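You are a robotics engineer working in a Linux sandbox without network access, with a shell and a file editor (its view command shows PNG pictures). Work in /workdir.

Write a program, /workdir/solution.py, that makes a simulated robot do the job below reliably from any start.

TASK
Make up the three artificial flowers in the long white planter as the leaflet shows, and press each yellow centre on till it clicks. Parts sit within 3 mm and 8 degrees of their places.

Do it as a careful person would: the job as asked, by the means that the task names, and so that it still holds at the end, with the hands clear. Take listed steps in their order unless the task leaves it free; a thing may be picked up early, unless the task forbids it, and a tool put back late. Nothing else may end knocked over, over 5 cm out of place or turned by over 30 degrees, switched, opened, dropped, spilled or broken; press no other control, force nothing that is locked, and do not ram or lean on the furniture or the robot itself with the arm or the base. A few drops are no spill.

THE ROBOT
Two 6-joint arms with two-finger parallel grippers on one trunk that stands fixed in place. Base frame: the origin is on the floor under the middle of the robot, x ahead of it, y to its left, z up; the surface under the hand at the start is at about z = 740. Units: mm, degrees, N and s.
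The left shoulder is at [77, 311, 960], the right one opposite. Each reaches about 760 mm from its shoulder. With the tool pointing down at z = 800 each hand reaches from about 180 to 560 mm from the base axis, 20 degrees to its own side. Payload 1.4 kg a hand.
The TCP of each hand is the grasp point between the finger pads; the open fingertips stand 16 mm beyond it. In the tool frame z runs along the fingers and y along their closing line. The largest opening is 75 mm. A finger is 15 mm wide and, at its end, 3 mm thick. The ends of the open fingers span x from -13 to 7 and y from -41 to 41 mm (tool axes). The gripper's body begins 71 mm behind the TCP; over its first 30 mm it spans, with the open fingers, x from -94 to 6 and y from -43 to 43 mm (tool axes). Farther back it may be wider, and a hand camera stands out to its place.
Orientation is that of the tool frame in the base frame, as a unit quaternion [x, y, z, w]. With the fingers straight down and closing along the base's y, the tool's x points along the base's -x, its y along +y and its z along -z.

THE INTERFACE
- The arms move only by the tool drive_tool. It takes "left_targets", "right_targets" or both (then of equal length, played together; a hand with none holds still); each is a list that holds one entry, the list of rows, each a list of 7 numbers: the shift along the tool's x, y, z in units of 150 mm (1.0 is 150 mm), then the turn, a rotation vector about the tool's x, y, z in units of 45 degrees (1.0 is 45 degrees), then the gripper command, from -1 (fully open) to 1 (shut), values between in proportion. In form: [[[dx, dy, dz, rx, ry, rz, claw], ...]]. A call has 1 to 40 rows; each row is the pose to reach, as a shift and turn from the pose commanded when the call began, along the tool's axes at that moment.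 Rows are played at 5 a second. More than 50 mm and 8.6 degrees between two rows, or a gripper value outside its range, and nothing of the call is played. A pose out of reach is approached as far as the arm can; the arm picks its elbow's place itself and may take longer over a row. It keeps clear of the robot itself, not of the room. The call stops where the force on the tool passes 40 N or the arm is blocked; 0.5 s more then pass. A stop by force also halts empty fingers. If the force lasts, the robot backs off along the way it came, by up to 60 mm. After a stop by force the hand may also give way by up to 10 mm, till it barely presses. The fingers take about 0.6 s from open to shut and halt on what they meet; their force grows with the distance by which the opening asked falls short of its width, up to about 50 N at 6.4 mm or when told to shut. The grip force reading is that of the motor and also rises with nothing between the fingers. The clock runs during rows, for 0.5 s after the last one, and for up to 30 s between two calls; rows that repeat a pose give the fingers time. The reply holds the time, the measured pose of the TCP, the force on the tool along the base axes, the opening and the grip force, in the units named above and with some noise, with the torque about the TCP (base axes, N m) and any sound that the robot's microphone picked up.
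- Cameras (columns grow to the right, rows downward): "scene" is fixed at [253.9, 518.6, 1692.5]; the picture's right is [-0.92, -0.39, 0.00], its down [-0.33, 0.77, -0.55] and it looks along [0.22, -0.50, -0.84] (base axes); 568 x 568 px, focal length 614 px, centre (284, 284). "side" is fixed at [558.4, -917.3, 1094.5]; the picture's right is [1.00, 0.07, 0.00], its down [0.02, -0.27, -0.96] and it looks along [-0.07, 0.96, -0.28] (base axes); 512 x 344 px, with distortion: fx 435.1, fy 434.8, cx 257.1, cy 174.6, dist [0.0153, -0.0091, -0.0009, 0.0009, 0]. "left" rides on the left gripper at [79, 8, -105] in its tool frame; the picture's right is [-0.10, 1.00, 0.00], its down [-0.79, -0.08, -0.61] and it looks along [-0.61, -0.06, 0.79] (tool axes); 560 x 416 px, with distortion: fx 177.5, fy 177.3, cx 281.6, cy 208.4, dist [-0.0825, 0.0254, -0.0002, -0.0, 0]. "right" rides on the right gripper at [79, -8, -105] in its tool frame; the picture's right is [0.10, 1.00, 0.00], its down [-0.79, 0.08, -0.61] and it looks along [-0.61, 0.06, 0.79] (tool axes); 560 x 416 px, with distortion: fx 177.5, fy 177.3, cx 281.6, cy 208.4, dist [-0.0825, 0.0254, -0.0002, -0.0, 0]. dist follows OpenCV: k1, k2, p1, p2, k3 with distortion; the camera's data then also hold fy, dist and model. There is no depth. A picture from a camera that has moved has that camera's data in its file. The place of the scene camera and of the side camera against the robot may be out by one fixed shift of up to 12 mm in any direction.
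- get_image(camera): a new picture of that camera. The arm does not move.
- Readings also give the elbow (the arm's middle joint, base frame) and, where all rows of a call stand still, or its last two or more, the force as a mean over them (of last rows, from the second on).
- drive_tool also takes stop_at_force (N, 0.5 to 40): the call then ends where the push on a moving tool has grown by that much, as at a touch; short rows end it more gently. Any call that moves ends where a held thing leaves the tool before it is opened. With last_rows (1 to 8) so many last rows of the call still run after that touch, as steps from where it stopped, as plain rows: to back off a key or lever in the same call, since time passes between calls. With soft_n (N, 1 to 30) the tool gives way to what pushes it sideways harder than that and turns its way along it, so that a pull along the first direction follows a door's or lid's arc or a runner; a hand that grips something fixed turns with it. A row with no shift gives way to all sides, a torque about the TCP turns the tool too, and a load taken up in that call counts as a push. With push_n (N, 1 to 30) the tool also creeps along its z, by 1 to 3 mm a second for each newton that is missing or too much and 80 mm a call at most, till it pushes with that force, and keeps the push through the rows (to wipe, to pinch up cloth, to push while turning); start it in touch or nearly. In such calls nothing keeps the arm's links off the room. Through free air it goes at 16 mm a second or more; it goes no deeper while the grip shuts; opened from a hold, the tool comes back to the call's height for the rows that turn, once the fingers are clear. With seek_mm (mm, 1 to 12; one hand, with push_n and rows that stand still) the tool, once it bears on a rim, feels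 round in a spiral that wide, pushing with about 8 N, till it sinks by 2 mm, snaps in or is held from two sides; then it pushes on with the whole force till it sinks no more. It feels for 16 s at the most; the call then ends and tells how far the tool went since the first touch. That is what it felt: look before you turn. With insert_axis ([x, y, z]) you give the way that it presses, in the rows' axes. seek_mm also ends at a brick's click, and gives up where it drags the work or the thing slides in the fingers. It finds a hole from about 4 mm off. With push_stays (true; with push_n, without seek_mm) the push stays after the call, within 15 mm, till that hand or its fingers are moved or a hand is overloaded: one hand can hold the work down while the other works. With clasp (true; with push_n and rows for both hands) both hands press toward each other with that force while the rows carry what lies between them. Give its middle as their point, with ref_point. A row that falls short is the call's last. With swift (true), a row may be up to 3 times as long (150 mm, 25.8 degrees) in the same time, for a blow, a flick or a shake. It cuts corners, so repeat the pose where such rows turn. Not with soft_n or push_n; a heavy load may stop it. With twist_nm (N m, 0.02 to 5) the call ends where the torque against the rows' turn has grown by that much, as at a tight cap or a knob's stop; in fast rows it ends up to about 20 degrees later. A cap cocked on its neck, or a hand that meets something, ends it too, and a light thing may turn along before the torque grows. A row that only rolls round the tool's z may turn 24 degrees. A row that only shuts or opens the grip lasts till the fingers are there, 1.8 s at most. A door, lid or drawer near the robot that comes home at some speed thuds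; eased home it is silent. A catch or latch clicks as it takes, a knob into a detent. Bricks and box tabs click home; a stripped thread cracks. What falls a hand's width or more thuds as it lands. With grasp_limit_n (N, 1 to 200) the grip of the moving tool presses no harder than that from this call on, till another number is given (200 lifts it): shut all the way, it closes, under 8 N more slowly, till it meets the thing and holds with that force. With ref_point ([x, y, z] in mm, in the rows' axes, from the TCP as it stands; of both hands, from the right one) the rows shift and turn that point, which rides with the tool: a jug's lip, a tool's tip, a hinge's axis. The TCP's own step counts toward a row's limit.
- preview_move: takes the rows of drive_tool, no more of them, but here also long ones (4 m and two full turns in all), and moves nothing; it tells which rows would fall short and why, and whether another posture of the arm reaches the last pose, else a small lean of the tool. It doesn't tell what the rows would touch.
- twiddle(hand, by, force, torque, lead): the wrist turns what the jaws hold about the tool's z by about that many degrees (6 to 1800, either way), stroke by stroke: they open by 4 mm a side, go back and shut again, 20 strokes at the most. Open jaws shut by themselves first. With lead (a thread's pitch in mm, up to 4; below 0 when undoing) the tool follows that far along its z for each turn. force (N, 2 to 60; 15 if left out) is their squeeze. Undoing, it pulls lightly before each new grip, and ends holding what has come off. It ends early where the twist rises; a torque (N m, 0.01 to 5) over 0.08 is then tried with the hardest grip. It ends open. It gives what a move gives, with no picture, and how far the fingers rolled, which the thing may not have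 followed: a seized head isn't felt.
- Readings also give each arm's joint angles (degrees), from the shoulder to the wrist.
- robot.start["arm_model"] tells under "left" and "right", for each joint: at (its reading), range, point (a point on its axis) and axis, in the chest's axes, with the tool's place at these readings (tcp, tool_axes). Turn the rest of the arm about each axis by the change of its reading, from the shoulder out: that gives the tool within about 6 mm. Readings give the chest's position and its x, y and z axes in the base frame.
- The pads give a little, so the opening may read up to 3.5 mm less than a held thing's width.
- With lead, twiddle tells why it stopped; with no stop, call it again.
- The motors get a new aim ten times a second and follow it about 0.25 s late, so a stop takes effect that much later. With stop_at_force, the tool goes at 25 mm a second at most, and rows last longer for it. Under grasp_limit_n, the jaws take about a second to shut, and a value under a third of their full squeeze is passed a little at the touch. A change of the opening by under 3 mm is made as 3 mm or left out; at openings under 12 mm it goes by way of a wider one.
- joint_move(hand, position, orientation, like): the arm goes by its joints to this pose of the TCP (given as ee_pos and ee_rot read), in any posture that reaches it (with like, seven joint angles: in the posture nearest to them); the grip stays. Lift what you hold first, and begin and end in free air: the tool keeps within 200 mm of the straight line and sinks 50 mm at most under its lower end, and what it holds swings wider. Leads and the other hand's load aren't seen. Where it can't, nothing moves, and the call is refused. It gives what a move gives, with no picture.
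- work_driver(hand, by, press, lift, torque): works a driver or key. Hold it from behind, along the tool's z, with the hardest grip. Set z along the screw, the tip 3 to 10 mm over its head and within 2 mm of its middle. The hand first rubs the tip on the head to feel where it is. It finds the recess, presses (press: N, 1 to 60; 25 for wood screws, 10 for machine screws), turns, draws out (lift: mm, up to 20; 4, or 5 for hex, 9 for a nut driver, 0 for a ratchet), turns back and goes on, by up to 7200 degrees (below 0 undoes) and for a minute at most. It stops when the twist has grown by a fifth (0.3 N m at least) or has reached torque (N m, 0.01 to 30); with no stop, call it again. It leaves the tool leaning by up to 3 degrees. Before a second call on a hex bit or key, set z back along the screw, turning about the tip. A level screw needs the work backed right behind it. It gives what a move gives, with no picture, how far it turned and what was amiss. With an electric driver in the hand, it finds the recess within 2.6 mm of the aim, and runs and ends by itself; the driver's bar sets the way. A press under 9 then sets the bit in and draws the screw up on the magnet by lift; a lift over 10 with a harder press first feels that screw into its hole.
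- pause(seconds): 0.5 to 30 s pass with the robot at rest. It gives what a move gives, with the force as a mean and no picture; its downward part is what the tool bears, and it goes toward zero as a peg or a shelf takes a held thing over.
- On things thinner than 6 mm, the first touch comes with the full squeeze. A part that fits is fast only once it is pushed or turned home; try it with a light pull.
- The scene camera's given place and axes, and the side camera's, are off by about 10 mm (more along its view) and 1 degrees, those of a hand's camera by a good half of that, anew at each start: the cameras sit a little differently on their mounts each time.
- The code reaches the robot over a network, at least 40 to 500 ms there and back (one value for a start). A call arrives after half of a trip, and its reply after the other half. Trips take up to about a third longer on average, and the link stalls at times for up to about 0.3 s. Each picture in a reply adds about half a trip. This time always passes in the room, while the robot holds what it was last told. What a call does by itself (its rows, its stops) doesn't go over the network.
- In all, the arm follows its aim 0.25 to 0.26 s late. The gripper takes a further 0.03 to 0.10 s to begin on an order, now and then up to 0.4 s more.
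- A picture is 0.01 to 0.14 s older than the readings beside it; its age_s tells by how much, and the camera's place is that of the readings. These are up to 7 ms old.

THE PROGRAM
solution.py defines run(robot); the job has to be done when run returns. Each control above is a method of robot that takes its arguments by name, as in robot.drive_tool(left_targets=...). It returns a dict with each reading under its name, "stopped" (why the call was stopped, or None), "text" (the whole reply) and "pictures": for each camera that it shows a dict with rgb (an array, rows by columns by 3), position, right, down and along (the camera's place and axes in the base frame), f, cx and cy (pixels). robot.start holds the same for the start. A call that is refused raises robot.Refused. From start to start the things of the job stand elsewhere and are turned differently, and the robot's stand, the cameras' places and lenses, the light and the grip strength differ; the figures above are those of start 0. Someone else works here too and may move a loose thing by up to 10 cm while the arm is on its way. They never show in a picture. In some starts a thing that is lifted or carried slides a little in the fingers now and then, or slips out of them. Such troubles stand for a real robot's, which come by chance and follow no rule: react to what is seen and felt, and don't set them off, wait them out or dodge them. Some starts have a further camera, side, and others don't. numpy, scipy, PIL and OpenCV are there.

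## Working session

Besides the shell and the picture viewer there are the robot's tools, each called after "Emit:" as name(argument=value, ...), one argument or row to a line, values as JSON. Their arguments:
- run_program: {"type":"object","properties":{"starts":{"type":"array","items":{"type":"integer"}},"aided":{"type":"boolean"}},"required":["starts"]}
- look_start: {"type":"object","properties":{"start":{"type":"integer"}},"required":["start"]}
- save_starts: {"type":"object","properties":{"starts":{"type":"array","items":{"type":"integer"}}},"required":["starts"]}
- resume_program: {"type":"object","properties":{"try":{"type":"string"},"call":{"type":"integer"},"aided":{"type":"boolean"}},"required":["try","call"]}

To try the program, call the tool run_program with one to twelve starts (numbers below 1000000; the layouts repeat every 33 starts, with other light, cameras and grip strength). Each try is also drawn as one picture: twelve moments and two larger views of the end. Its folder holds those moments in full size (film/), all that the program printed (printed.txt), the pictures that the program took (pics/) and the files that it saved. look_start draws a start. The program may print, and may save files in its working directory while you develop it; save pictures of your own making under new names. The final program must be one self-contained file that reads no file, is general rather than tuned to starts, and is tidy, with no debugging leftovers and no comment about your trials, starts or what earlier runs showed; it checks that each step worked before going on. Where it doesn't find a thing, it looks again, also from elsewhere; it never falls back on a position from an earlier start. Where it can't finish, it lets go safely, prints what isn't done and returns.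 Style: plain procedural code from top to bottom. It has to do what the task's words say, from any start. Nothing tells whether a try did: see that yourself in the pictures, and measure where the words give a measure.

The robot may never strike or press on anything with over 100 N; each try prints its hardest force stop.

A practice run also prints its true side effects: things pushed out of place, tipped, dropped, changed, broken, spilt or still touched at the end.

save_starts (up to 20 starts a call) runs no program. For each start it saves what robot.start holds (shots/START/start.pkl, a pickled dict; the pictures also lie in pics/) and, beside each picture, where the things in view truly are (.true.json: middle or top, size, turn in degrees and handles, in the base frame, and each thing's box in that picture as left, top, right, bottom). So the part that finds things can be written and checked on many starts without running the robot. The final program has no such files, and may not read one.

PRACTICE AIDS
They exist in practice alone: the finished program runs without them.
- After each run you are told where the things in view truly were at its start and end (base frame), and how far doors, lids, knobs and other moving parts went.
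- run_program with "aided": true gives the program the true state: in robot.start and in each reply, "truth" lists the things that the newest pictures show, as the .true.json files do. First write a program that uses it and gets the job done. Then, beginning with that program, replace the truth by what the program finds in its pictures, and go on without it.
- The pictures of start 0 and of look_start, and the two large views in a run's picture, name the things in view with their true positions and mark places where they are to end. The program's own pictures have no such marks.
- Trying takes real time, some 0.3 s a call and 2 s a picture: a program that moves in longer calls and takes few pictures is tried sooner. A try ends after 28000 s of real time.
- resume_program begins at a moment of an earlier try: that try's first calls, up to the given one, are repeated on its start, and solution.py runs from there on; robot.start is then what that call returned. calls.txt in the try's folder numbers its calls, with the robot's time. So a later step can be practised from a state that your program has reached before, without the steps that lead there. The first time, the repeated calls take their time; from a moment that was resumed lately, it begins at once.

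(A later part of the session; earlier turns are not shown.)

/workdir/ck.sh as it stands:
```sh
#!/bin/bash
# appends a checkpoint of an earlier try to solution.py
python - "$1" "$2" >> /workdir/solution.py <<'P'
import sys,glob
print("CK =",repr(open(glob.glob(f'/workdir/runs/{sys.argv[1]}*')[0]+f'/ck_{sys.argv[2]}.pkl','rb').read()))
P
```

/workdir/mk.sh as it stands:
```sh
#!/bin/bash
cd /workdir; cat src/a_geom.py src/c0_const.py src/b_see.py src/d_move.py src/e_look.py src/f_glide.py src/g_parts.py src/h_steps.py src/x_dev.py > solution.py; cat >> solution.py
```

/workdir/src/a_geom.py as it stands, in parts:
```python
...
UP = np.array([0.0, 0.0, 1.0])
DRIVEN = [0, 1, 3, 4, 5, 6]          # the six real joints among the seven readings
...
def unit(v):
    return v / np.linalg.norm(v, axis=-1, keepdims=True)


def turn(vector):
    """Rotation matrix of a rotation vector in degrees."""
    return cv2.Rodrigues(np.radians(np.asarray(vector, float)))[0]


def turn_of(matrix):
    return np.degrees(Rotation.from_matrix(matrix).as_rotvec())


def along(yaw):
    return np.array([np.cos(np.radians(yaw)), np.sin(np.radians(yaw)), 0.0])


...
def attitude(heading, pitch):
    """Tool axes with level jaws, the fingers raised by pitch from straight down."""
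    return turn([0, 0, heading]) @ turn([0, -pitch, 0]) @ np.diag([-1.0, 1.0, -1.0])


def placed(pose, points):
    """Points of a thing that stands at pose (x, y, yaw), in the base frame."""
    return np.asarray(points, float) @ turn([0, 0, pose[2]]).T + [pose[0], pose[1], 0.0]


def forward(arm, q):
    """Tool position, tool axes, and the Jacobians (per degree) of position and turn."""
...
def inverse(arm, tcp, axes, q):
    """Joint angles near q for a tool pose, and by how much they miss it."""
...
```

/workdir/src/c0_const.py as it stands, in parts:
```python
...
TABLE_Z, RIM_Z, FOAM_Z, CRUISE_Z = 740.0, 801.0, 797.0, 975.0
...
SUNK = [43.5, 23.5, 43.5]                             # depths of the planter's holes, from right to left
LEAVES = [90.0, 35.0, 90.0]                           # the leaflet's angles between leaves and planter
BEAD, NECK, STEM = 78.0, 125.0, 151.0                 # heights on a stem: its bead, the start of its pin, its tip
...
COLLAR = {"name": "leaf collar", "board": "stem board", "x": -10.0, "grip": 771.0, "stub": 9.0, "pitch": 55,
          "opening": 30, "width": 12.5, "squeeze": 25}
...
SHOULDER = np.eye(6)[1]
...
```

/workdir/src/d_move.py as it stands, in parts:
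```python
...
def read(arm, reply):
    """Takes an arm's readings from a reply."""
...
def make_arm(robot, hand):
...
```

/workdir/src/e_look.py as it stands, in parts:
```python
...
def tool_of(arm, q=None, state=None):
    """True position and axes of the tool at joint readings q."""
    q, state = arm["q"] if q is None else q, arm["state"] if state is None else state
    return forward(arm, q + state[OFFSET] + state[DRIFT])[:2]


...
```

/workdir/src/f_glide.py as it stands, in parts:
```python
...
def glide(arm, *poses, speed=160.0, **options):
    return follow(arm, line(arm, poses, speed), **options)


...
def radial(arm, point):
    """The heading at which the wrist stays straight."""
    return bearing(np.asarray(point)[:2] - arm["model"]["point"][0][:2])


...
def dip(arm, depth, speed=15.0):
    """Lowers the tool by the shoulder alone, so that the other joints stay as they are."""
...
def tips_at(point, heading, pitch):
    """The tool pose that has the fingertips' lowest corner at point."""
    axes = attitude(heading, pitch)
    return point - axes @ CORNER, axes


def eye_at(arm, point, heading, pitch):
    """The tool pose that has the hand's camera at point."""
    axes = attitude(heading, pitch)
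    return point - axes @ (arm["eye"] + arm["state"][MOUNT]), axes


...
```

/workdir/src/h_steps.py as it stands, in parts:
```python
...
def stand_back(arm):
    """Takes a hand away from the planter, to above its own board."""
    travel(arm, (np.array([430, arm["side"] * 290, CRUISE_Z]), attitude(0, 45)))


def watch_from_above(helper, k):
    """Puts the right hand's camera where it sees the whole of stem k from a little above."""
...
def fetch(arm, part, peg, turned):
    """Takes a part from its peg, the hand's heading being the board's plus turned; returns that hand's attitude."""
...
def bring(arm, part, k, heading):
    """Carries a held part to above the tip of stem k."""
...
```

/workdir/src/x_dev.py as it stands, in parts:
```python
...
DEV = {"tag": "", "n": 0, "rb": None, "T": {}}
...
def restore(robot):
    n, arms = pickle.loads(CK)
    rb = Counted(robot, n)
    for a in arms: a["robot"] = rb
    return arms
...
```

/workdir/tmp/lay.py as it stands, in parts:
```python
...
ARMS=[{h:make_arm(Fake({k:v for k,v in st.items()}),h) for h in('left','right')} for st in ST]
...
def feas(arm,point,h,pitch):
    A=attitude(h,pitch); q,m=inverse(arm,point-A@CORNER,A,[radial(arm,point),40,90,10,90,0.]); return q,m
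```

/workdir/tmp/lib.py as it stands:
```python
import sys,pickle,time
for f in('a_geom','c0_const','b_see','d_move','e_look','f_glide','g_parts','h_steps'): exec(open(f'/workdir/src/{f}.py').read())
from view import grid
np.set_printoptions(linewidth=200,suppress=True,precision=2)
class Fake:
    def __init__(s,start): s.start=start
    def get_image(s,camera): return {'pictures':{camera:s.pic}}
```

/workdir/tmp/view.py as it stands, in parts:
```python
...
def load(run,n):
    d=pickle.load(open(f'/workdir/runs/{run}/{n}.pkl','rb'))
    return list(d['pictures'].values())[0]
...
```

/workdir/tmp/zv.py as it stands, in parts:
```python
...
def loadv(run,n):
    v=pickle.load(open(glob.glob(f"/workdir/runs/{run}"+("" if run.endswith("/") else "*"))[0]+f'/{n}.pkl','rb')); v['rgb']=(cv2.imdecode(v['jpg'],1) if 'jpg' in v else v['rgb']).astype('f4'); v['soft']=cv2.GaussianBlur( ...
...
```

```bash
cd /workdir; python - <<'E'
import pickle,glob,numpy as np
np.set_printoptions(linewidth=200,suppress=True,precision=2)
for s in (0,1,14,31):
    print('start',s)
    for tag in ('s1','s2','C0','C1','C2','L0','L1','S0','end'):
        try: n,arms=pickle.load(open(f'runs/025_start{s}/ck_{tag}.pkl','rb'))
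        except Exception as e: continue
        a=arms[0] if tag[0] in 'sCe' else arms[1]
        print(tag,a['hand'],'up',a['lead'][0],'down',a['lead'][1],'cmd-q',a['command']-a['q'], 'q',a['q'].round(0))
E
ls runs/025_start14 | head -20; sed -n 225,262p runs/025_start14/calls.txt | cut -c1-220
```

```text
start 0
s1 left up [0.46 1.37 0.95 1.11 0.9  0.8 ] down [-0.5  -2.   -1.25 -1.36 -0.91 -0.8 ] cmd-q [ 0.17 -0.4   0.2  -0.37  0.28  0.16] q [41. 30. 86. 13. 90. -1.]
s2 left up [0.46 1.5  0.98 1.12 0.9  0.8 ] down [-0.5  -2.   -1.29 -1.44 -0.91 -0.8 ] cmd-q [ 0.14 -0.13  0.33 -0.17  0.24  0.16] q [ 36.  18. 100.  10.  90.  -1.]
C0 left up [0.46 1.41 0.86 1.1  0.9  0.8 ] down [-0.5  -2.   -1.28 -1.28 -0.91 -0.8 ] cmd-q [ 0.18  0.13 -0.13 -0.17  0.4   0.32] q [ 31.  10. 114.   4.  90.  -1.]
C1 left up [0.48 1.46 0.92 1.21 0.96 0.72] down [-0.54 -1.93 -1.46 -1.28 -0.91 -0.8 ] cmd-q [-0.07 -0.55  0.11 -0.4   0.11 -0.27] q [ 51.  38.  68.  31. 118.  22.]
C2 left up [0.49 1.34 1.05 1.06 0.83 0.66] down [-0.57 -1.75 -1.43 -1.19 -0.94 -0.75] cmd-q [-0.11 -0.18  0.06 -0.12 -0.21 -0.09] q [ 30.  21.  94.  17.  74. -13.]
L0 right up [0.5  1.22 0.83 1.1  0.97 0.77] down [-0.47 -2.   -1.18 -1.03 -0.91 -0.71] cmd-q [ 0.12 -0.26 -0.44  0.37  0.19 -0.13] q [22. 21. 98.  2. 80.  2.]
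L1 right up [0.48 1.35 1.01 0.89 0.92 0.77] down [-0.49 -1.86 -1.18 -1.08 -0.95 -0.76] cmd-q [-0.01 -0.39  0.3  -0.39  0.11  0.03] q [  8.  12.  98.  33.  64. -20.]
S0 right up [0.5  1.5  1.05 1.04 0.9  0.74] down [-0.58 -1.67 -1.38 -1.04 -1.   -0.81] cmd-q [-0.12 -0.37  0.33 -0.58 -0.15 -0.09] q [30. 18. 92. 29. 81. -1.]
end left up [0.55 0.97 0.89 1.35 0.98 0.93] down [-0.43 -1.75 -1.64 -1.68 -0.6  -0.75] cmd-q [ 0.13 -0.65 -0.17 -0.13  0.42  0.06] q [ 36.  41. 112. -62.  51.  -2.]
start 1
s1 left up [0.51 1.52 0.97 1.1  0.9  0.8 ] down [-0.46 -2.   -1.3  -1.13 -0.85 -0.74] cmd-q [ 0.09 -0.6   0.27 -0.27  0.    0.07] q [41. 31. 85. 12. 88.  0.]
s2 left up [0.51 1.57 0.93 1.08 0.9  0.8 ] down [-0.46 -2.   -1.31 -1.2  -0.85 -0.74] cmd-q [ 0.04 -0.17 -0.07 -0.08  0.02  0.08] q [36. 21. 97.  9. 89.  1.]
C0 left up [0.51 1.42 0.97 0.97 0.9  0.8 ] down [-0.46 -2.   -1.26 -1.21 -0.85 -0.74] cmd-q [ 0.06  0.02 -0.08  0.18  0.05  0.13] q [ 30.  14. 110.   2.  88.   1.]
end left up [0.51 1.39 0.94 0.9  0.84 0.78] down [-0.48 -1.82 -1.29 -1.13 -0.85 -0.71] cmd-q [-0.   -0.69  0.11 -0.42  0.03  0.13] q [ 45.  57.  51.  23. 107.  14.]
start 14
s1 left up [0.41 1.43 0.91 1.05 0.9  0.8 ] down [-0.49 -2.   -1.23 -1.08 -0.91 -0.83] cmd-q [-0.06 -0.37  0.   -0.34 -0.12 -0.14] q [41. 28. 90.  7. 88. -1.]
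s2 left up [0.41 1.45 0.92 0.97 0.9  0.8 ] down [-0.49 -2.   -1.22 -1.04 -0.91 -0.83] cmd-q [-0.11 -0.2  -0.16 -0.21  0.16  0.07] q [ 36.  18. 100.   7.  89.  -1.]
C0 left up [0.41 1.42 0.99 0.99 0.9  0.8 ] down [-0.49 -2.   -1.22 -1.18 -0.91 -0.83] cmd-q [-0.02  0.03 -0.34 -0.02 -0.05 -0.06] q [ 30.  11. 113.   1.  89.  -1.]
C1 left up [0.48 1.53 0.91 1.09 1.01 0.87] down [-0.51 -1.87 -1.35 -1.12 -0.91 -0.83] cmd-q [ 0.02 -0.32 -0.48 -0.01  0.03  0.08] q [ 53.  39.  65.  32. 121.  26.]
C2 left up [0.47 1.45 0.98 0.9  1.01 0.87] down [-0.51 -1.8  -1.31 -1.18 -0.96 -0.78] cmd-q [-0.06 -0.48  0.13 -0.49  0.06  0.02] q [ 27.  25.  88.  19.  65. -19.]
end left up [0.51 1.54 0.98 0.96 1.11 0.9 ] down [-0.53 -1.69 -1.36 -1.05 -0.96 -0.78] cmd-q [ 0.08 -0.43 -0.17 -0.2   0.19 -0.01] q [ 37.  34.  91.   4. 116.  21.]
start 31
s1 left up [0.5  1.42 0.93 1.06 0.9  0.8 ] down [-0.46 -2.   -1.23 -1.22 -0.89 -0.8 ] cmd-q [ 0.13 -0.   -0.35  0.43  0.2   0.15] q [40. 27. 93.  9. 90. -0.]
s2 left up [0.5  1.49 0.82 1.13 0.9  0.8 ] down [-0.46 -2.   -1.32 -1.18 -0.89 -0.8 ] cmd-q [ 0.22  0.08 -0.3   0.29  0.28  0.19] q [34. 21. 96. 12. 91.  0.]
C0 left up [0.5  1.39 0.82 1.2  0.9  0.8 ] down [-0.46 -2.   -1.35 -1.15 -0.89 -0.8 ] cmd-q [ 0.15 -0.05  0.04 -0.21  0.38  0.27] q [ 27.  20. 102.   7.  91.   0.]
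end left up [0.54 1.28 0.8  1.08 0.92 0.72] down [-0.52 -1.82 -1.27 -1.23 -0.9  -0.79] cmd-q [ 0.03 -0.67 -0.23 -0.48  0.11 -0.02] q [ 45.  53.  58.  24. 111.  14.]
C0_a1.pkl
C0_a17.pkl
C0_a5.pkl
C0_p.pkl
C0_w1.pkl
C0_w17.pkl
C0_w5.pkl
C0_x.pkl
C0_y.pkl
C1_a1.pkl
C1_a3.pkl
C1_a8.pkl
C1_p.pkl
C1_w1.pkl
C1_w3.pkl
C1_w8.pkl
C1_x.pkl
C1_y.pkl
C2_a1.pkl
C2_a10.pkl
225 275.9 s get_image
226 279.4 s drive_tool
227 282.2 s drive_tool
228 282.3 s get_image
229 285.0 s drive_tool
230 285.8 s joint_move
231 289.5 s drive_tool
232 289.6 s get_image
233 292.9 s drive_tool
234 293.0 s get_image
235 295.4 s drive_tool
236 297.7 s drive_tool
237 298.9 s drive_tool
238 300.8 s drive_tool
239 300.9 s get_image
240 306.7 s drive_tool
241 306.8 s get_image
242 309.8 s drive_tool
243 309.9 s get_image
244 310.1 s get_image
245 312.2 s drive_tool
246 313.3 s drive_tool
247 313.4 s get_image
248 313.6 s get_image
249 315.2 s drive_tool
250 318.5 s drive_tool
251 318.7 s get_image
252 318.9 s get_image
253 321.0 s drive_tool
254 321.1 s get_image
255 321.3 s get_image
256 322.6 s drive_tool
257 322.7 s get_image
258 322.9 s get_image
259 326.2 s drive_tool
260 329.4 s drive_tool
261 329.6 s get_image
262 329.7 s get_image
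```

```bash
cd /workdir; cat tmp/kv.py tmp/zv.py tmp/fz2.py; ls runs/025_start14 | grep -E "^C2|png|film"; python tmp/kv.py 2 025_start14/:C2_a2 025_start14/:C2_w2 025_start14/:C2_fa 025_start14/:C2_fw
```

```text
from zv import *
ims=[]
for n in sys.argv[2:]:
    if ':' in n: run,n=n.split(':')
    im=(255*(loadv(run,n)['rgb']/255.)**.75).astype('u1')[::-1,::-1,::-1].copy(); cv2.putText(im,run[3:]+' '+n,(5,15),0,.5,(0,255,255),1); ims.append(im)
grid(ims,int(sys.argv[1]))
from lib import *
import glob
def loadv(run,n):
    v=pickle.load(open(glob.glob(f"/workdir/runs/{run}"+("" if run.endswith("/") else "*"))[0]+f'/{n}.pkl','rb')); v['rgb']=(cv2.imdecode(v['jpg'],1) if 'jpg' in v else v['rgb']).astype('f4'); v['soft']=cv2.GaussianBlur(v['rgb'],(0,0),.8); balance(v,np.ones(3)); return v
def front(v,c,half=(20,20),res=.125,gain=1.0,img=None):
    d=c-v['at']; e=unit(np.cross(d,UP)); u=unit(np.cross(e,d))
    x,y=np.meshgrid(np.arange(-half[0],half[0],res),np.arange(half[1],-half[1],-res)); px=project(v,c+x[...,None]*e+y[...,None]*u).astype('f4')
    return np.clip(cv2.remap(v['rgb'] if img is None else img,px[...,0],px[...,1],cv2.INTER_CUBIC)[...,::-1]*gain,0,255).astype('u1').copy()
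from zv import *
import sys
CORNER=np.array([6.,0,16]); ims=[]; hx,hy,dz,res=map(float,sys.argv[2].split(','))
for a in sys.argv[3:]:
    if ':' in a: run,a=a.split(':')
    n,_,o=a.partition('@'); v=loadv(run,n); w=loadv(run,o) if o else v
    if o: v=carried(v,v['state'][18:21],w['state'][18:21])
    im=front(v,w['tcp']+w['tool']@CORNER-[0,0,dz],(hx,hy),res); im=(255*(im/255.)**.6).astype('u1'); cv2.putText(im,n,(5,15),0,.5,(0,255,255),1); ims.append(im)
grid(ims,int(sys.argv[1]))
C2_a1.pkl
C2_a10.pkl
C2_a12.pkl
C2_a14.pkl
C2_a16.pkl
C2_a2.pkl
C2_a21.pkl
C2_a23.pkl
C2_a26.pkl
C2_a27.pkl
C2_a5.pkl
C2_a8.pkl
C2_fa.pkl
C2_fw.pkl
C2_p.pkl
C2_w1.pkl
C2_w10.pkl
C2_w12.pkl
C2_w14.pkl
C2_w16.pkl
C2_w2.pkl
C2_w21.pkl
C2_w23.pkl
C2_w26.pkl
C2_w27.pkl
C2_w5.pkl
C2_w8.pkl
film
film.png
```

View /workdir/tmp/v.png

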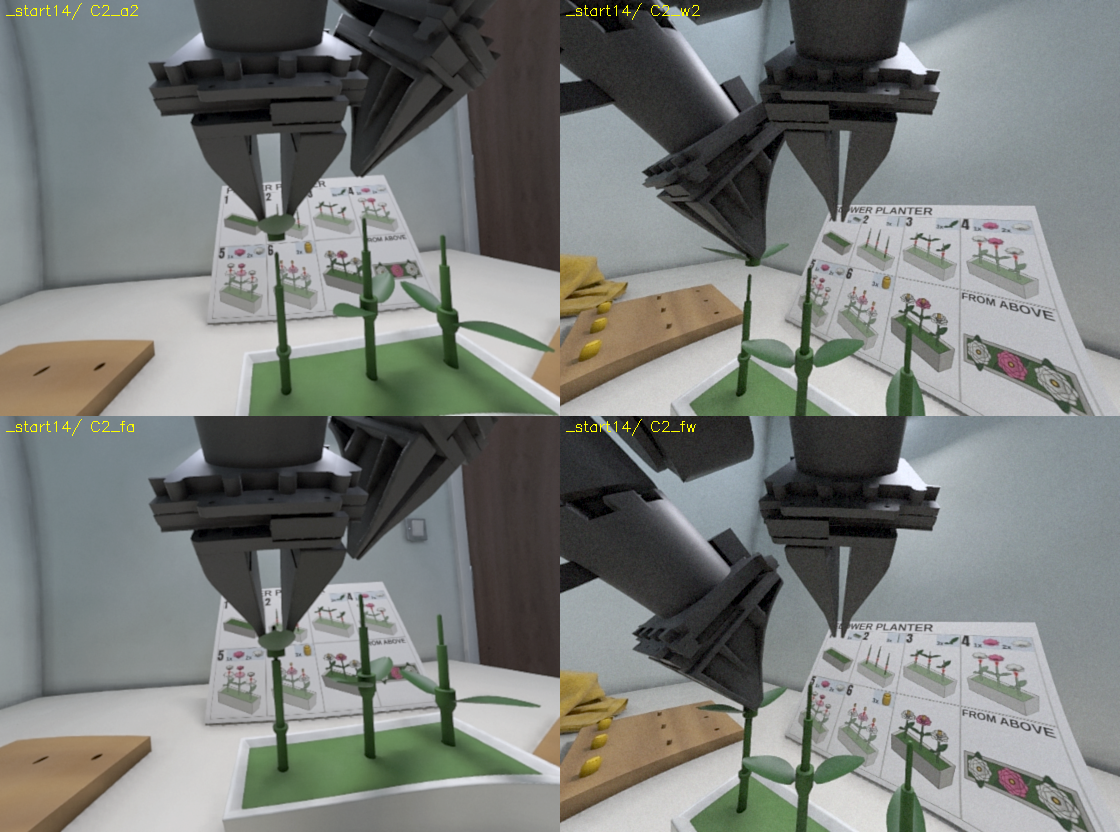

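```bash
cd /workdir; ls runs/025_start14/film; python - <<'E'
import sys; sys.path.insert(0,'tmp')
from zv import *
np.set_printoptions(suppress=True,precision=1)
a=loadv('025_start14/','C2_a2'); w=loadv('025_start14/','C2_fw')
for v in (a,w): print(v['tcp'],v['at'],v['tool'].round(2),v['q'])
print('right tcp in left tool',(w['tcp']-a['tcp'])@a['tool'])
E
cat tmp/lay.py; cat tmp/lib.py | head -30
```

```text
00_0s.png
01_27s.png
02_46s.png
03_71s.png
04_97s.png
05_115s.png
06_145s.png
07_178s.png
08_222s.png
09_279s.png
10_329s.png
11_390s.png
[536.2  19.6 935.8] [411.9  27.6 936.3] [[-0.6  0.   0.8]
 [ 0.   1.  -0. ]
 [-0.8  0.  -0.6]] [ 36.9  32.6  85.4  12.8 116.2  21.6]
[543.2 -63.4 978. ] [ 423.5 -127.2  961.9] [[-0.5 -0.4  0.8]
 [-0.2  0.9  0.4]
 [-0.8  0.  -0.5]] [26.4 19.3 98.8 -0.5 91.6  2.6]
right tcp in left tool [-39.  -82.9 -18.5]
from zv import *
import json
def layout(s):
    T={}
    for f in glob.glob(f'/workdir/shots/{s}/pics/*.true.json'):
        for t in json.load(open(f))['things']: T[(t['name'],tuple(t['centre']))]=t
    T=list(T.values()); g=lambda n:[t for t in T if n in t['name']]
    p=g('planter')[0]; c=g('collar'); r=g('large petal')
    cy=c[0]['yaw']; cm=np.mean([t['centre'] for t in c],0)+10*along(cy)
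    ry=r[0]['yaw']-90; rm=np.mean([t['centre'] for t in r],0)-42.5*along(ry)
    return {'planter':np.r_[p['centre'][:2],p['yaw']],'stem board':np.r_[cm[:2],cy],'ring board':np.r_[rm[:2],ry]}
LAY=[layout(s) for s in range(33)]
ST=[pickle.load(open(f'/workdir/shots/{s}/start.pkl','rb')) for s in range(33)]
ARMS=[{h:make_arm(Fake({k:v for k,v in st.items()}),h) for h in('left','right')} for st in ST]
del ST
CORNER=np.array([6.,0,16])
def feas(arm,point,h,pitch):
    A=attitude(h,pitch); q,m=inverse(arm,point-A@CORNER,A,[radial(arm,point),40,90,10,90,0.]); return q,m
import sys,pickle,time
for f in('a_geom','c0_const','b_see','d_move','e_look','f_glide','g_parts','h_steps'): exec(open(f'/workdir/src/{f}.py').read())
from view import grid
np.set_printoptions(linewidth=200,suppress=True,precision=2)
class Fake:
    def __init__(s,start): s.start=start
    def get_image(s,camera): return {'pictures':{camera:s.pic}}
```

```bash
cd /workdir; ./mk.sh <<'E'
def run(robot):
    sys.stdout = open("out.txt", "w", buffering=1)
    np.set_printoptions(precision=2)
    L, R = restore(robot); DEV["tag"] = "C2"; k = 2
    stand_back(L); watch_from_above(R, k); fetch(L, COLLAR, k - 1, 0); held = bring(L, COLLAR, k, 90)
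    tcp, axes = tool_of(L); glide(L, (tcp + [0, 14, 0], axes), speed=40)
    def test(name):
        print(name)
        for d in (25, -25, 25, -25):
            origin, frame = forward(L, L["command"])[:2]
            q = L["command"] + SHOULDER * np.sign(d) * 5
            at, ax = forward(L, q)[:2]
            r = L["robot"].preview_move(left_targets=[[[*map(float, (at - origin) @ frame / 150), *map(float, turn_of(frame.T @ ax) / 45), L["claw"]]]])
            print("   preview", r["text"][:300].replace("\n", " "))
            q0 = L["q"].copy(); r = dip(L, d); print("   dq", L["q"] - q0, "cmd-q", L["command"] - L["q"], "F", L["force"], r["text"][:160].replace("\n", " "))
    test("watcher near")
    stand_back(R)
    test("watcher away")
E
./ck.sh 025_start14 C2; grep "CHECKPOINT C2" runs/025_start14/out.txt
```

```text
CHECKPOINT C2 call 225 t 275.6
```

Emit:
resume_program(
  try="025_start14",
  call=225,
  aided=true,
)

```text
start 14: the program ran to its end; ended at 341 s after 35 calls; force stops 0; side effects: fl leaves0 is still touched; picture: runs/026_start14/film.png
truly, at the start (base frame, mm): flower planter middle [544.0, -54.0, 770.0], turned -91.0 degrees; flower stem middle [661.0, 371.0, 819.0], turned 80.0 degrees; leaf collar middle [592.0, 383.0, 772.0], turned -10.0 degrees; large petal ring middle [557.0, -324.0, 756.0], turned 111.0 degrees; small petal ring middle [503.0, -421.0, 757.0], turned 111.0 degrees; flower stem middle [649.0, 302.0, 819.0], turned 80.0 degrees; leaf collar middle [580.0, 314.0, 772.0], turned -10.0 degrees; large petal ring middle [582.0, -389.0, 756.0], turned 111.0 degrees; small petal ring middle [453.0, -290.0, 757.0], turned 111.0 degrees; flower stem middle [636.0, 233.0, 819.0], turned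 80.0 degrees; leaf collar middle [567.0, 245.0, 772.0], turned -10.0 degrees; large petal ring middle [532.0, -259.0, 756.0], turned 111.0 degrees; small petal ring middle [478.0, -355.0, 757.0], turned 111.0 degrees; flower centre middle [525.0, 395.0, 770.0], turned 80.0 degrees; flower centre middle [513.0, 326.0, 770.0], turned 80.0 degrees; flower centre middle [501.0, 258.0, 770.0], turned 80.0 degrees
truly, at the end (base frame, mm): flower planter middle [544.0, -54.0, 770.0], turned -91.0 degrees; flower stem middle [545.0, 16.0, 829.0], turned 40.0 degrees; leaf collar middle [552.0, 31.0, 928.0], turned 0.0 degrees; large petal ring middle [557.0, -324.0, 756.0], turned 111.0 degrees; small petal ring middle [503.0, -421.0, 757.0], turned 111.0 degrees; flower stem middle [543.0, -54.0, 849.0], turned 43.0 degrees; leaf collar middle [543.0, -54.0, 859.0], turned -55.0 degrees; large petal ring middle [582.0, -389.0, 756.0], turned 111.0 degrees; small petal ring middle [453.0, -290.0, 757.0], turned 111.0 degrees; flower stem middle [543.0, -125.0, 829.0], turned 44.0 degrees; leaf collar middle [543.0, -124.0, 839.0], turned 4.0 degrees; large petal ring middle [532.0, -259.0, 756.0], turned 111.0 degrees; small petal ring middle [478.0, -355.0, 757.0], turned 111.0 degrees; flower centre middle [525.0, 396.0, 770.0], turned 80.0 degrees; flower centre middle [513.0, 327.0, 770.0], turned 80.0 degrees; flower centre middle [500.0, 258.0, 770.0], turned 80.0 degrees
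```

```bash
cd /workdir; cut -c1-330 runs/026_start14/out.txt
```

```text
  locate right planter True 0.88 [541.37 -48.54 -90.  ] [ 0.04  0.16  0.06 -0.13  0.27 -0.29]
  locate left stem board True 0.88 [584.59 315.81 -10.74] [ 0.01  0.06  0.09  0.14 -0.01  0.08]
  locate left stem board True 0.87 [584.16 316.39 -10.7 ] [ 0.02  0.12  0.1   0.09 -0.1   0.15]
  claw 0 12.6 (592 384 772 y-10 t0) stem(545 16 829 y40 t0) -> (592 385 772 y-10 t0) stem(545 16 829 y40 t0)
  lift 25.0 [ 0.37  1.08 25.53] w 12.6 (593 385 797 y-10 t0) stem(545 16 829 y40 t0)
  locate left planter True 0.93 [548.6  -49.51 -90.88] [ 0.23  0.33 -0.01 -0.41  0.28 -0.05]
watcher near
   preview every row is in reach
  dip 25.0 [ -1.32   1.84 -23.21] (550 32 908 y0 t2) stem(545 16 829 y40 t0)
   dq [-0.09  2.45  0.05  0.01 -0.03  0.01] cmd-q [-0.    0.17 -0.32 -0.04 -0.04 -0.09] F [-2.2  2.4 -1. ] t: 314.8 left_ee_pos: [541.9, 30.9, 924.2] left_ee_rot: [0.024, 0.892, -0.007, 0.452] left_ft_force: [-2.2, 2.4, -1.0] left_moment: [-0.05, -0.04, 0.02] left_wi
   preview every row is in reach
  dip -25.0 [ 1.64 -1.58 25.51] (552 31 933 y0 t1) stem(545 16 829 y40 t0)
   dq [ 0.02 -2.65 -0.21  0.19 -0.03  0.04] cmd-q [-0.03 -0.19 -0.11 -0.23 -0.02 -0.13] F [ 1.5 -0.6 -0.1] t: 318.1 left_ee_pos: [542.9, 29.8, 949.6] left_ee_rot: [0.018, 0.883, -0.019, 0.469] left_ft_force: [1.5, -0.6, -0.1] left_moment: [-0.01, 0.01, 0.0] left_widt
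   preview every row is in reach
  dip 25.0 [ -2.23   0.45 -25.62] (550 32 908 y0 t2) stem(545 16 829 y40 t0)
   dq [ 0.09  2.64  0.26 -0.25 -0.03 -0.04] cmd-q [-0.12 -0.01 -0.37  0.02  0.02 -0.09] F [-0.2  0.9 -0.4] t: 321.4 left_ee_pos: [541.3, 29.8, 924.1] left_ee_rot: [0.025, 0.892, -0.008, 0.452] left_ft_force: [-0.2, 0.9, -0.4] left_moment: [-0.03, -0.01, -0.02] left_w
   preview every row is in reach
  dip -25.0 [ 2.39 -0.31 23.51] (552 31 931 y0 t1) stem(545 16 829 y40 t0)
   dq [-0.1  -2.42 -0.18  0.08  0.03 -0.07] cmd-q [-0.01 -0.42 -0.19 -0.05 -0.01 -0.02] F [-0.1 -0.4 -0.5] t: 324.8 left_ee_pos: [543.1, 29.9, 947.5] left_ee_rot: [0.019, 0.883, -0.018, 0.468] left_ft_force: [-0.1, -0.4, -0.5] left_moment: [-0.02, 0.0, 0.01] left_wid
watcher away
   preview every row is in reach
  dip 25.0 [ -1.54   1.45 -24.42] (550 32 907 y0 t2) stem(545 16 829 y40 t0)
   dq [-0.05  2.59  0.05  0.   -0.04  0.09] cmd-q [ 0.03  0.03 -0.23 -0.06  0.02 -0.11] F [-2.9  2.4 -1.5] t: 331.4 left_ee_pos: [542.2, 30.9, 923.2] left_ee_rot: [0.024, 0.892, -0.007, 0.451] left_ft_force: [-2.9, 2.4, -1.5] left_moment: [-0.04, -0.04, 0.02] left_wi
   preview every row is in reach
  dip -25.0 [ 1.27 -1.5  22.01] (552 31 929 y0 t1) stem(545 16 829 y40 t0)
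   dq [ 0.07 -2.32 -0.09  0.09  0.05  0.02] cmd-q [-0.03 -0.52 -0.14 -0.15 -0.03 -0.12] F [ 0.1 -0.1 -1.2] t: 334.7 left_ee_pos: [542.9, 29.8, 945.1] left_ee_rot: [0.019, 0.884, -0.017, 0.466] left_ft_force: [0.1, -0.1, -1.2] left_moment: [-0.01, 0.0, 0.0] left_width
   preview every row is in reach
  dip 25.0 [ -1.35   1.39 -24.6 ] (550 32 905 y0 t3) stem(545 16 829 y40 t0)
   dq [-0.02  2.72 -0.12  0.09  0.08  0.07] cmd-q [-0.01 -0.1  -0.02 -0.24 -0.11 -0.2 ] F [-2.9  1.3 -1.1] t: 338.0 left_ee_pos: [542.2, 30.7, 920.6] left_ee_rot: [0.024, 0.893, -0.005, 0.449] left_ft_force: [-2.9, 1.3, -1.1] left_moment: [-0.06, -0.05, 0.01] left_wi
   preview every row is in reach
  dip -25.0 [ 1.3  -1.64 23.5 ] (552 31 928 y0 t1) stem(545 16 829 y40 t0)
   dq [ 0.06 -2.51 -0.07  0.1  -0.01 -0.01] cmd-q [-0.07 -0.33  0.05 -0.34 -0.1  -0.19] F [-0.9  1.3 -1.3] t: 341.4 left_ee_pos: [542.9, 29.5, 944.0] left_ee_rot: [0.019, 0.885, -0.016, 0.465] left_ft_force: [-0.9, 1.3, -1.3] left_moment: [0.02, -0.02, 0.01] left_wid
```

```bash
cd /workdir; sed -i 's/tcp + \[0, 14, 0\]/tcp + [0, -14, 0]/; s/r\["text"\]\[:160\].replace("\\n", " ")/r["stopped"], R["force"], R["q"]/' solution.py; grep -n "R\[\"force\"\]" solution.py | cut -c1-50; sed -i 's/q0 = L\["q"\].copy(); r = dip(L, d);/q0 = L["q"].copy(); r = dip(L, d); read(R, r);/' solution.py
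```

```text
1226:            q0 = L["q"].copy(); r = dip(L, d)
```

Emit:
resume_program(
  try="025_start14",
  call=225,
  aided=true,
)

```text
start 14: the program ran to its end; ended at 340 s after 35 calls; force stops 0; side effects: fl leaves0 is still touched; picture: runs/027_start14/film.png
truly, at the start (base frame, mm): flower planter middle [544.0, -54.0, 770.0], turned -91.0 degrees; flower stem middle [661.0, 371.0, 819.0], turned 80.0 degrees; leaf collar middle [592.0, 383.0, 772.0], turned -10.0 degrees; large petal ring middle [557.0, -324.0, 756.0], turned 111.0 degrees; small petal ring middle [503.0, -421.0, 757.0], turned 111.0 degrees; flower stem middle [649.0, 302.0, 819.0], turned 80.0 degrees; leaf collar middle [580.0, 314.0, 772.0], turned -10.0 degrees; large petal ring middle [582.0, -389.0, 756.0], turned 111.0 degrees; small petal ring middle [453.0, -290.0, 757.0], turned 111.0 degrees; flower stem middle [636.0, 233.0, 819.0], turned 80.0 degrees; leaf collar middle [567.0, 245.0, 772.0], turned -10.0 degrees; large petal ring middle [532.0, -259.0, 756.0], turned 111.0 degrees; small petal ring middle [478.0, -355.0, 757.0], turned 111.0 degrees; flower centre middle [525.0, 395.0, 770.0], turned 80.0 degrees; flower centre middle [513.0, 326.0, 770.0], turned 80.0 degrees; flower centre middle [501.0, 258.0, 770.0], turned 80.0 degrees
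truly, at the end (base frame, mm): flower planter middle [544.0, -54.0, 770.0], turned -91.0 degrees; flower stem middle [545.0, 16.0, 829.0], turned 40.0 degrees; leaf collar middle [550.0, 3.0, 1003.0], turned 0.0 degrees; large petal ring middle [557.0, -324.0, 756.0], turned 111.0 degrees; small petal ring middle [503.0, -421.0, 757.0], turned 111.0 degrees; flower stem middle [543.0, -54.0, 849.0], turned 43.0 degrees; leaf collar middle [543.0, -54.0, 859.0], turned -55.0 degrees; large petal ring middle [582.0, -389.0, 756.0], turned 111.0 degrees; small petal ring middle [453.0, -290.0, 757.0], turned 111.0 degrees; flower stem middle [543.0, -125.0, 829.0], turned 44.0 degrees; leaf collar middle [543.0, -124.0, 839.0], turned 4.0 degrees; large petal ring middle [532.0, -259.0, 756.0], turned 111.0 degrees; small petal ring middle [478.0, -355.0, 757.0], turned 111.0 degrees; flower centre middle [525.0, 396.0, 770.0], turned 80.0 degrees; flower centre middle [513.0, 327.0, 770.0], turned 80.0 degrees; flower centre middle [500.0, 258.0, 770.0], turned 80.0 degrees
```

```bash
cd /workdir; cut -c1-230 runs/027_start14/out.txt | tail -n +7
```

```text
watcher near
   preview left hand would fall short: row 1 (row 1: the arm would meet the other arm; short by 32.0 mm and 3.0 degrees; no clear posture reaches the last pose from here; it does with the tool turned by [-9.0, 1.0, -12.0] degrees 
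  dip 25.0 [-0.13 -0.16 -1.49] (550 3 931 y-1 t1) stem(545 16 829 y40 t0)
   dq [ 0.04  0.18 -0.03  0.01  0.08  0.05] cmd-q [-0.09  2.39 -0.56  0.25  0.1  -0.03] F [-5.7  4.8 -0.5] None [-0.5  0.2 -0.6] [26.27 19.53 98.17  0.13 91.62  2.39]
   preview every row is in reach
  dip -25.0 [ 1.71  0.32 30.13] (551 2 959 y-1 t3) stem(545 16 829 y40 t0)
   dq [-0.16 -3.12 -0.03 -0.1  -0.11 -0.08] cmd-q [ 0.07  0.37 -0.53  0.35  0.22  0.04] F [ 3.5 -2.9  0.4] None [ 0.7 -0.2  0.1] [26.27 19.52 98.15  0.15 91.62  2.39]
   preview every row is in reach
  dip 25.0 [ -0.73  -0.35 -17.69] (551 2 942 y-1 t2) stem(545 16 829 y40 t0)
   dq [ 0.09  1.88 -0.09  0.15  0.05  0.02] cmd-q [-0.02  0.69 -0.44  0.2   0.16  0.03] F [-1.6  1.9 -1.1] None [ 1.2  0.3 -1.1] [26.31 19.54 98.23 -0.03 91.68  2.39]
   preview every row is in reach
  dip -25.0 [ 0.63  0.32 30.87] (551 2 973 y-1 t5) stem(545 16 829 y40 t0)
   dq [-0.07 -3.21 -0.03 -0.05 -0.03 -0.04] cmd-q [ 0.05  0.46 -0.42  0.25  0.19  0.07] F [-0.9  1.3 -1.5] None [ 0.   0.  -0.6] [26.31 19.53 98.21 -0.01 91.68  2.39]
watcher away
   preview every row is in reach
  dip 25.0 [  0.43   0.11 -16.08] (551 2 957 y-1 t3) stem(545 16 829 y40 t0)
   dq [-0.02  1.7   0.03 -0.09  0.08  0.06] cmd-q [ 0.07  0.88 -0.44  0.34  0.11  0.01] F [-2.8  2.5 -2.2] None [-3.4  0.5 -1.4] [  1.76 -10.06 122.52  17.75  91.44   2.98]
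   preview every row is in reach
  dip -25.0 [-0.53 -0.47 29.46] (551 2 986 y-1 t6) stem(545 16 829 y40 t0)
   dq [ 0.03 -2.97 -0.26  0.21 -0.15 -0.05] cmd-q [ 0.04  0.22 -0.18  0.13  0.26  0.06] F [ 3.7 -1.9  0.6] None [-2.5  0.2 -0.9] [  1.75 -10.04 122.48  17.77  91.44   2.98]
   preview every row is in reach
  dip 25.0 [  0.36   0.3  -14.98] (551 2 971 y-1 t5) stem(545 16 829 y40 t0)
   dq [-0.01  1.48  0.18 -0.13  0.12  0.01] cmd-q [ 0.05  1.1  -0.37  0.26  0.14  0.05] F [-1.4  0.1 -1.1] None [-2.5  0.6 -0.8] [  1.81 -10.12 122.62  17.57  91.59   2.96]
   preview every row is in reach
  dip -25.0 [-1.25  0.59 32.02] (550 3 1003 y0 t8) stem(545 16 829 y40 t0)
   dq [ 0.01 -3.32 -0.06  0.   -0.09 -0.09] cmd-q [ 0.04  0.57 -0.31  0.26  0.23  0.13] F [-1.9  0.8  0. ] None [-3.3  0.5 -0.3] [  1.81 -10.1  122.58  17.59  91.59   2.96]
```

```bash
cd /workdir; cat tmp/t22.py; cat > tmp/clear.py <<'E'
from lay import *
from scipy.spatial import cKDTree
def box(x,y,z,s=10):
    g=[np.linspace(a,b,max(2,int((b-a)/s)+1)) for a,b in (x,y,z)]
    return np.stack(np.meshgrid(*g),-1).reshape(-1,3)
def cloud(arm,q,w=15):
    tcp,A=forward(arm,q)[:2]
    P=[box((-94,6),(-50,50),(-101,-71))]
    for t in np.linspace(0,1,9): P.append(box((-13-50*t,7),(-w-28*t,w+28*t),(16-87*t,16-87*t+.1)))
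    P=np.vstack(P); P=np.c_[tcp+P@A.T,np.zeros(len(P))]
    S=[np.r_[tcp+A@arm['eye'],22]]+[np.r_[tcp+A@(arm['eye']*t+np.array([-10,0,-130])*(1-t)),15] for t in np.linspace(0,1,6)]
    S+=[np.r_[tcp+A@[-44,0,z],32] for z in range(-110,-200,-12)]
    model=arm['model']; rot,shift,pts=np.eye(3),arm['chest'].copy(),[]
    for angle,i in zip(q,DRIVEN):
        axis,point=unit(np.array(model['axis'][i])),np.array(model['point'][i]); pts.append(rot@point+shift)
        st=turn(axis*(angle-model['at'][i])); shift=shift+rot@(point-st@point); rot=rot@st
    for a,b in zip(pts[1:-1],pts[2:]): S+=[np.r_[a+(b-a)*t,38] for t in np.linspace(0,1,12)]
    return np.vstack([P,S]),pts
def gap(a,qa,b,qb,wa=15,wb=8):
    A,B=cloud(a,qa,wa)[0],cloud(b,qb,wb)[0]
    D=np.linalg.norm(A[:,None,:3]-B[None,:,:3],axis=2)-A[:,None,3]-B[None,:,3]
    i,j=np.unravel_index(D.argmin(),D.shape); return D[i,j],A[i],B[j]
if __name__=='__main__':
    L,R=ARMS[14]['left'],ARMS[14]['right']
    ql=np.array([36.9,32.6,85.4,12.8,116.2,21.6]); qr=np.array([26.4,19.3,98.8,-0.5,91.6,2.6])
    print(np.array(cloud(L,ql)[1]),forward(L,ql)[0]); print(np.array(cloud(R,qr)[1]),forward(R,qr)[0])
    for d in(0,2,4,6): print(d,gap(L,ql+SHOULDER*d,R,qr))
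E
cd tmp; python clear.py
```

```text
from lay import *
np.set_printoptions(precision=0)
def cam(arm,eye,h,pitch):
    A=attitude(h,pitch); tcp=eye-A@arm['eye']; return inverse(arm,tcp,A,[radial(arm,eye),20,90,30,90,0.])
def rep(name,res):
    Q=np.array([r[0] for r in res]); M=np.array([r[1] for r in res]); print(f'{name:26s} miss>0.5: {(M>.5).sum():2d} max {M.max():5.1f}  lo',Q.min(0),'hi',Q.max(0))
for k in range(3):
    top=FOAM_Z-SUNK[k]+STEM+3
    P=[(A,l['planter'][2],placed(l['planter'],[70*(1-k),0,top]),l) for A,l in zip(ARMS,LAY)]
    for hh in (115,125):
        rep(f'R ring{k} hover +{hh}',[feas(A['right'],p+[0,0,35],y+hh,45) for A,y,p,l in P])
    rep(f'R ring{k} look',[feas(A['right'],p+[0,0,60]-60*along(y+125),y+125,45) for A,y,p,l in P])
    res=[];res2=[];vd=[]
    for A,y,p,l in P:
        d=y+(62 if k==1 else 40); e=p-170*along(d); d=max(d,radial(A['left'],e+[0,65,0])-78+30); vd.append(d-y)
        e=p-170*along(d)-[0,0,70]; res.append(cam(A['left'],e,d-30,90)); res2.append(cam(A['left'],e+[0,0,130]-20*along(d),d-10,45))
    rep(f'L watch{k} {min(vd):.0f}..{max(vd):.0f}',res); rep(f'L watch{k} look',res2)
    rep(f'R watch{k}',[cam(A['right'],np.r_[(p-190*along(y+142))[:2],958],y+115,60) for A,y,p,l in P])
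    rep(f'R watch{k} look',[cam(A['right'],np.r_[(p-230*along(y+142))[:2],990],y+125,40) for A,y,p,l in P])
    for pitch,off in ((55,0),(55,-10),(55,-20),(60,0),(60,-10)) if k!=1 else ((55,0),(55,10),(60,0),(60,10)):
        rep(f'L collar{k} {pitch} {off}',[feas(A['left'],p+[0,0,30],y+(35 if k==1 else 90)+off,pitch) for A,y,p,l in P])
    rep(f'L collar{k} low',[feas(A['left'],p-[0,0,75],y+(35 if k==1 else 90),55) for A,y,p,l in P])
    rep(f'L centre{k}',[feas(A['left'],p+[0,0,35],radial(A['left'],p),55) for A,y,p,l in P])
    for off in (0,-20): rep(f'L pickcollar{k} {off}',[feas(A['left'],placed(l['stem board'],[-10,70*(k-1),768]),l['stem board'][2]+off,55) for A,y,p,l in P])
    for off in (-30,30): rep(f'R pickring{k} {off}',[feas(A['right'],placed(l['ring board'],[42.5,70*(k-1),753]),off,45) for A,y,p,l in P])
[[  60.    300.1   919.1 ]
 [  75.93  288.1   960.  ]
 [ 189.76  202.63 1182.4 ]
 [ 385.18   55.85 1120.28]
 [ 450.66    6.78 1101.83]
 [ 458.57   20.35 1051.26]] [538.64  14.31 938.79]
[[  60.   -299.9   919.1 ]
 [  77.86 -291.01  960.  ]
 [ 156.09 -252.16 1209.16]
 [ 374.92 -143.55 1146.65]
 [ 450.07 -106.29 1147.41]
 [ 462.14 -101.43 1096.06]] [548.52 -60.35 996.38]
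0 (np.float64(10.968484808683586), array([ 485.65,  -31.51, 1042.27,    0.  ]), array([ 477.22,  -38.5 , 1043.03,    0.  ]))
2 (np.float64(10.05874018723408), array([ 535.76,  -36.06, 1037.5 ,    0.  ]), array([ 534.05,  -44.07, 1043.33,    0.  ]))
4 (np.float64(7.301957826581962), array([ 457.66,    1.52, 1068.8 ,   38.  ]), array([ 477.84,  -38.89, 1065.38,    0.  ]))
6 (np.float64(3.958611455178982), array([ 460.46,   -0.58, 1052.07,   38.  ]), array([ 481.56,  -36.85, 1051.89,    0.  ]))
```

```bash
cd /workdir; cat > tmp/t23.py <<'E'
from clear import *
np.set_printoptions(precision=0)
def cam(arm,eye,h,pitch):
    A=attitude(h,pitch); tcp=eye-A@arm['eye']; return inverse(arm,tcp,A,[radial(arm,eye),20,90,30,90,0.])
def rep(name,f):
    G=[];M=[]
    for A,l in list(zip(ARMS,LAY)):
        y=l['planter'][2]; top=placed(l['planter'],[70*(1-k),0,FOAM_Z-SUNK[k]+STEM+3])
        (w,ws,ww),(h,(qh,mh))=f(A,y,top)
        G.append(min(gap(w,q,h,qh,ww)[0] for q,m in ws)); M.append((max(m for q,m in ws),mh))
    print(f'{name:44s} gap min {min(G):4.0f} med {np.median(G):4.0f} miss',np.max(M,0),(np.array(M)>.5).sum(0))
def above(A,y,p,dist=190,way=142,head=115,z=960,pitch=58):
    return A['right'],cam(A['right'],np.r_[(p-dist*along(y+way))[:2],z],y+head,pitch)
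def below(A,y,p,dist=170,turned=30):
    d=y+(62 if k==1 else 40); d=max(d,radial(A['left'],p-170*along(d)+[0,65,0])-48)
    return A['left'],cam(A['left'],p-dist*along(d)-[0,0,68],d-turned,90)
def collar(A,y,p,t,pitch=55): return A['left'],[feas(A['left'],p+[0,0,z],y+LEAVES[k]+t,pitch) for z in (36,0,-70)],15
def centre(A,y,p): return A['left'],[feas(A['left'],p+[0,0,z],radial(A['left'],p),55) for z in (36,0,-50)],15
def ring(A,y,p,h=125): return A['right'],[feas(A['right'],p+[0,0,z],y+h,45) for z in (36,0,-30)],35
def stem(A,y,p):
    hole=p*[1,1,0]+[0,0,797]; h=radial(A['left'],hole); way=h+80
    return (A['left'],[inverse(A['left'],hole+[0,0,z],attitude(h,55),[h,40,90,10,90,0.]) for z in (135,100,50)],15),(A['right'],cam(A['right'],hole-240*along(way)+170*UP,way-40,45))
if __name__=='__main__':
  for k in range(3):
    print('k',k)
    rep('stem',stem)
    for t in (0,-10,-20): rep(f'collar {t}',lambda A,y,p:(collar(A,y,p,t),above(A,y,p)))
    rep('centre',lambda A,y,p:(centre(A,y,p),above(A,y,p)))
    rep('ring',lambda A,y,p:(ring(A,y,p),below(A,y,p)))
    rep('ring 120',lambda A,y,p:(ring(A,y,p,120),below(A,y,p)))
E
cd tmp; time python t23.py
```

```text
k 0
stem                                         gap min   61 med   62 miss [0. 0.] [0 0]
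collar 0                                     gap min    1 med    2 miss [34.  0.] [17  0]
collar -10                                   gap min    7 med    7 miss [14.  0.] [7 0]
collar -20                                   gap min    9 med    9 miss [0. 0.] [0 0]
centre                                       gap min   10 med   23 miss [0. 0.] [0 0]
ring                                         gap min    6 med    6 miss [0. 0.] [0 0]
ring 120                                     gap min    1 med    2 miss [0. 0.] [0 0]
k 1
stem                                         gap min   61 med   62 miss [0. 0.] [0 0]
collar 0                                     gap min   33 med   34 miss [0. 0.] [0 0]
collar -10                                   gap min   42 med   43 miss [0. 0.] [0 0]
collar -20                                   gap min   50 med   51 miss [21.  0.] [1 0]
centre                                       gap min    3 med   19 miss [0. 0.] [0 0]
ring                                         gap min    6 med    7 miss [0. 0.] [0 0]
ring 120                                     gap min    6 med    7 miss [0. 0.] [0 0]
k 2
stem                                         gap min   61 med   62 miss [0. 0.] [0 0]
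collar 0                                     gap min    1 med    2 miss [0. 0.] [0 0]
collar -10                                   gap min    7 med    7 miss [0. 0.] [0 0]
collar -20                                   gap min    9 med    9 miss [0. 0.] [0 0]
centre                                       gap min    5 med   15 miss [0. 0.] [0 0]
ring                                         gap min    2 med    6 miss [0. 0.] [0 0]
ring 120                                     gap min    1 med    2 miss [0. 0.] [0 0]
real	2m40.972s
user	2m18.763s
sys	0m22.298s
```

```bash
cd /workdir; cat > tmp/oracle.txt <<'E'
import re
def run(robot):
    sys.stdout = open("out.txt", "w", buffering=1)
    A = {h: make_arm(robot, h) for h in ("left", "right")}
    def rows(arm, poses):
        origin, frame = forward(arm, arm["command"])[:2]
        return [[[*map(float, (at - origin) @ frame / 150), *map(float, turn_of(frame.T @ ax) / 45), 0.9] for at, ax in poses]]
    def margin(wh, wp, hp, show=False):
        hh = "left" if wh == "right" else "right"; s = A[wh]["side"]
        d = unit((hp[0] - 60 * hp[1][:, 2] - wp[0] + 60 * wp[1][:, 2]) * [1, 1, 0])
        far = (np.array([430, s * 290, 975.]), attitude(0, 45))
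        W = [far, far, (wp[0] - 90 * d, wp[1]), (wp[0] + 110 * d, wp[1])]
        H = [(np.array([430, -s * 290, 975.]), attitude(0, 45)), hp, hp, hp]
        t = robot.preview_move(**{wh + "_targets": rows(A[wh], W), hh + "_targets": rows(A[hh], H)})["text"]
        if show: print(t)
        m = re.findall(r"(\w+) hand would fall short: (rows? [^(]*)\(row (\d+): ([^;]*); short by ([\d.]+)", t)
        if not m: return ">110" if "every row" in t else t[:200]
        return "|".join(("%.0f" % (110 - float(x[4])) if x[0] == wh and x[2] == "4" and "other arm" in x[3] else f"{x[0][0]}{x[2]}:{x[3][-12:]}:{x[4]}") for x in m)
    def top(y, k, x=535, yy=-55): return placed([x, yy, y], [70 * (1 - k), 0, FOAM_Z - SUNK[k] + STEM + 3])
    def above(y, p, dist=190, way=142, head=115, z=960, pitch=58): return eye_at(A["right"], np.r_[(p - dist * along(y + way))[:2], z], y + head, pitch)
    def below(y, p, k, dist=170, turned=30, drop=68, more=0):
        d = y + (62 if k == 1 else 40) + more; d = max(d, radial(A["left"], p - 170 * along(d) + [0, 65, 0]) - 48)
        return eye_at(A["left"], p - dist * along(d) - drop * UP, d - turned, 90)
    BODY
E
cat > tmp/b1.txt <<'E'
    margin("left", tips_at(top(-90, 2), 0, 55), above(-90, top(-90, 2)), True)
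    for y, k in ((-90, 2), (-105, 0)):
        p = top(y, k)
        for name, hp in (("now", above(y, p)), ("h100", above(y, p, head=100)), ("h100 d210", above(y, p, 210, head=100)), ("w152 h110", above(y, p, 190, 152, 110))):
            print(y, k, name, "collar", [[margin("left", tips_at(p + z * UP, y + 90 + t, 55), hp) for z in (36, 0, -70)] for t in (0, -20)],
                  "centre", [margin("left", tips_at(p + z * UP, radial(A["left"], p), 55), hp) for z in (36, -50)])
    for y, k in ((-90, 0), (-90, 1), (-90, 2), (-108, 0), (-108, 2), (-80, 1)):
        p = top(y, k)
        for name, hp in (("now", below(y, p, k)), ("t15", below(y, p, k, turned=15)), ("d190", below(y, p, k, 190))):
            print(y, k, name, "ring", [[margin("right", tips_at(p + z * UP, y + t, 45), hp) for z in (36, -30)] for t in (125, 120)])
E
python - <<'E' | ./mk.sh
print(open('/workdir/tmp/oracle.txt').read().replace('    BODY\n',open('/workdir/tmp/b1.txt').read()))
E
```

```text
(no output)
```

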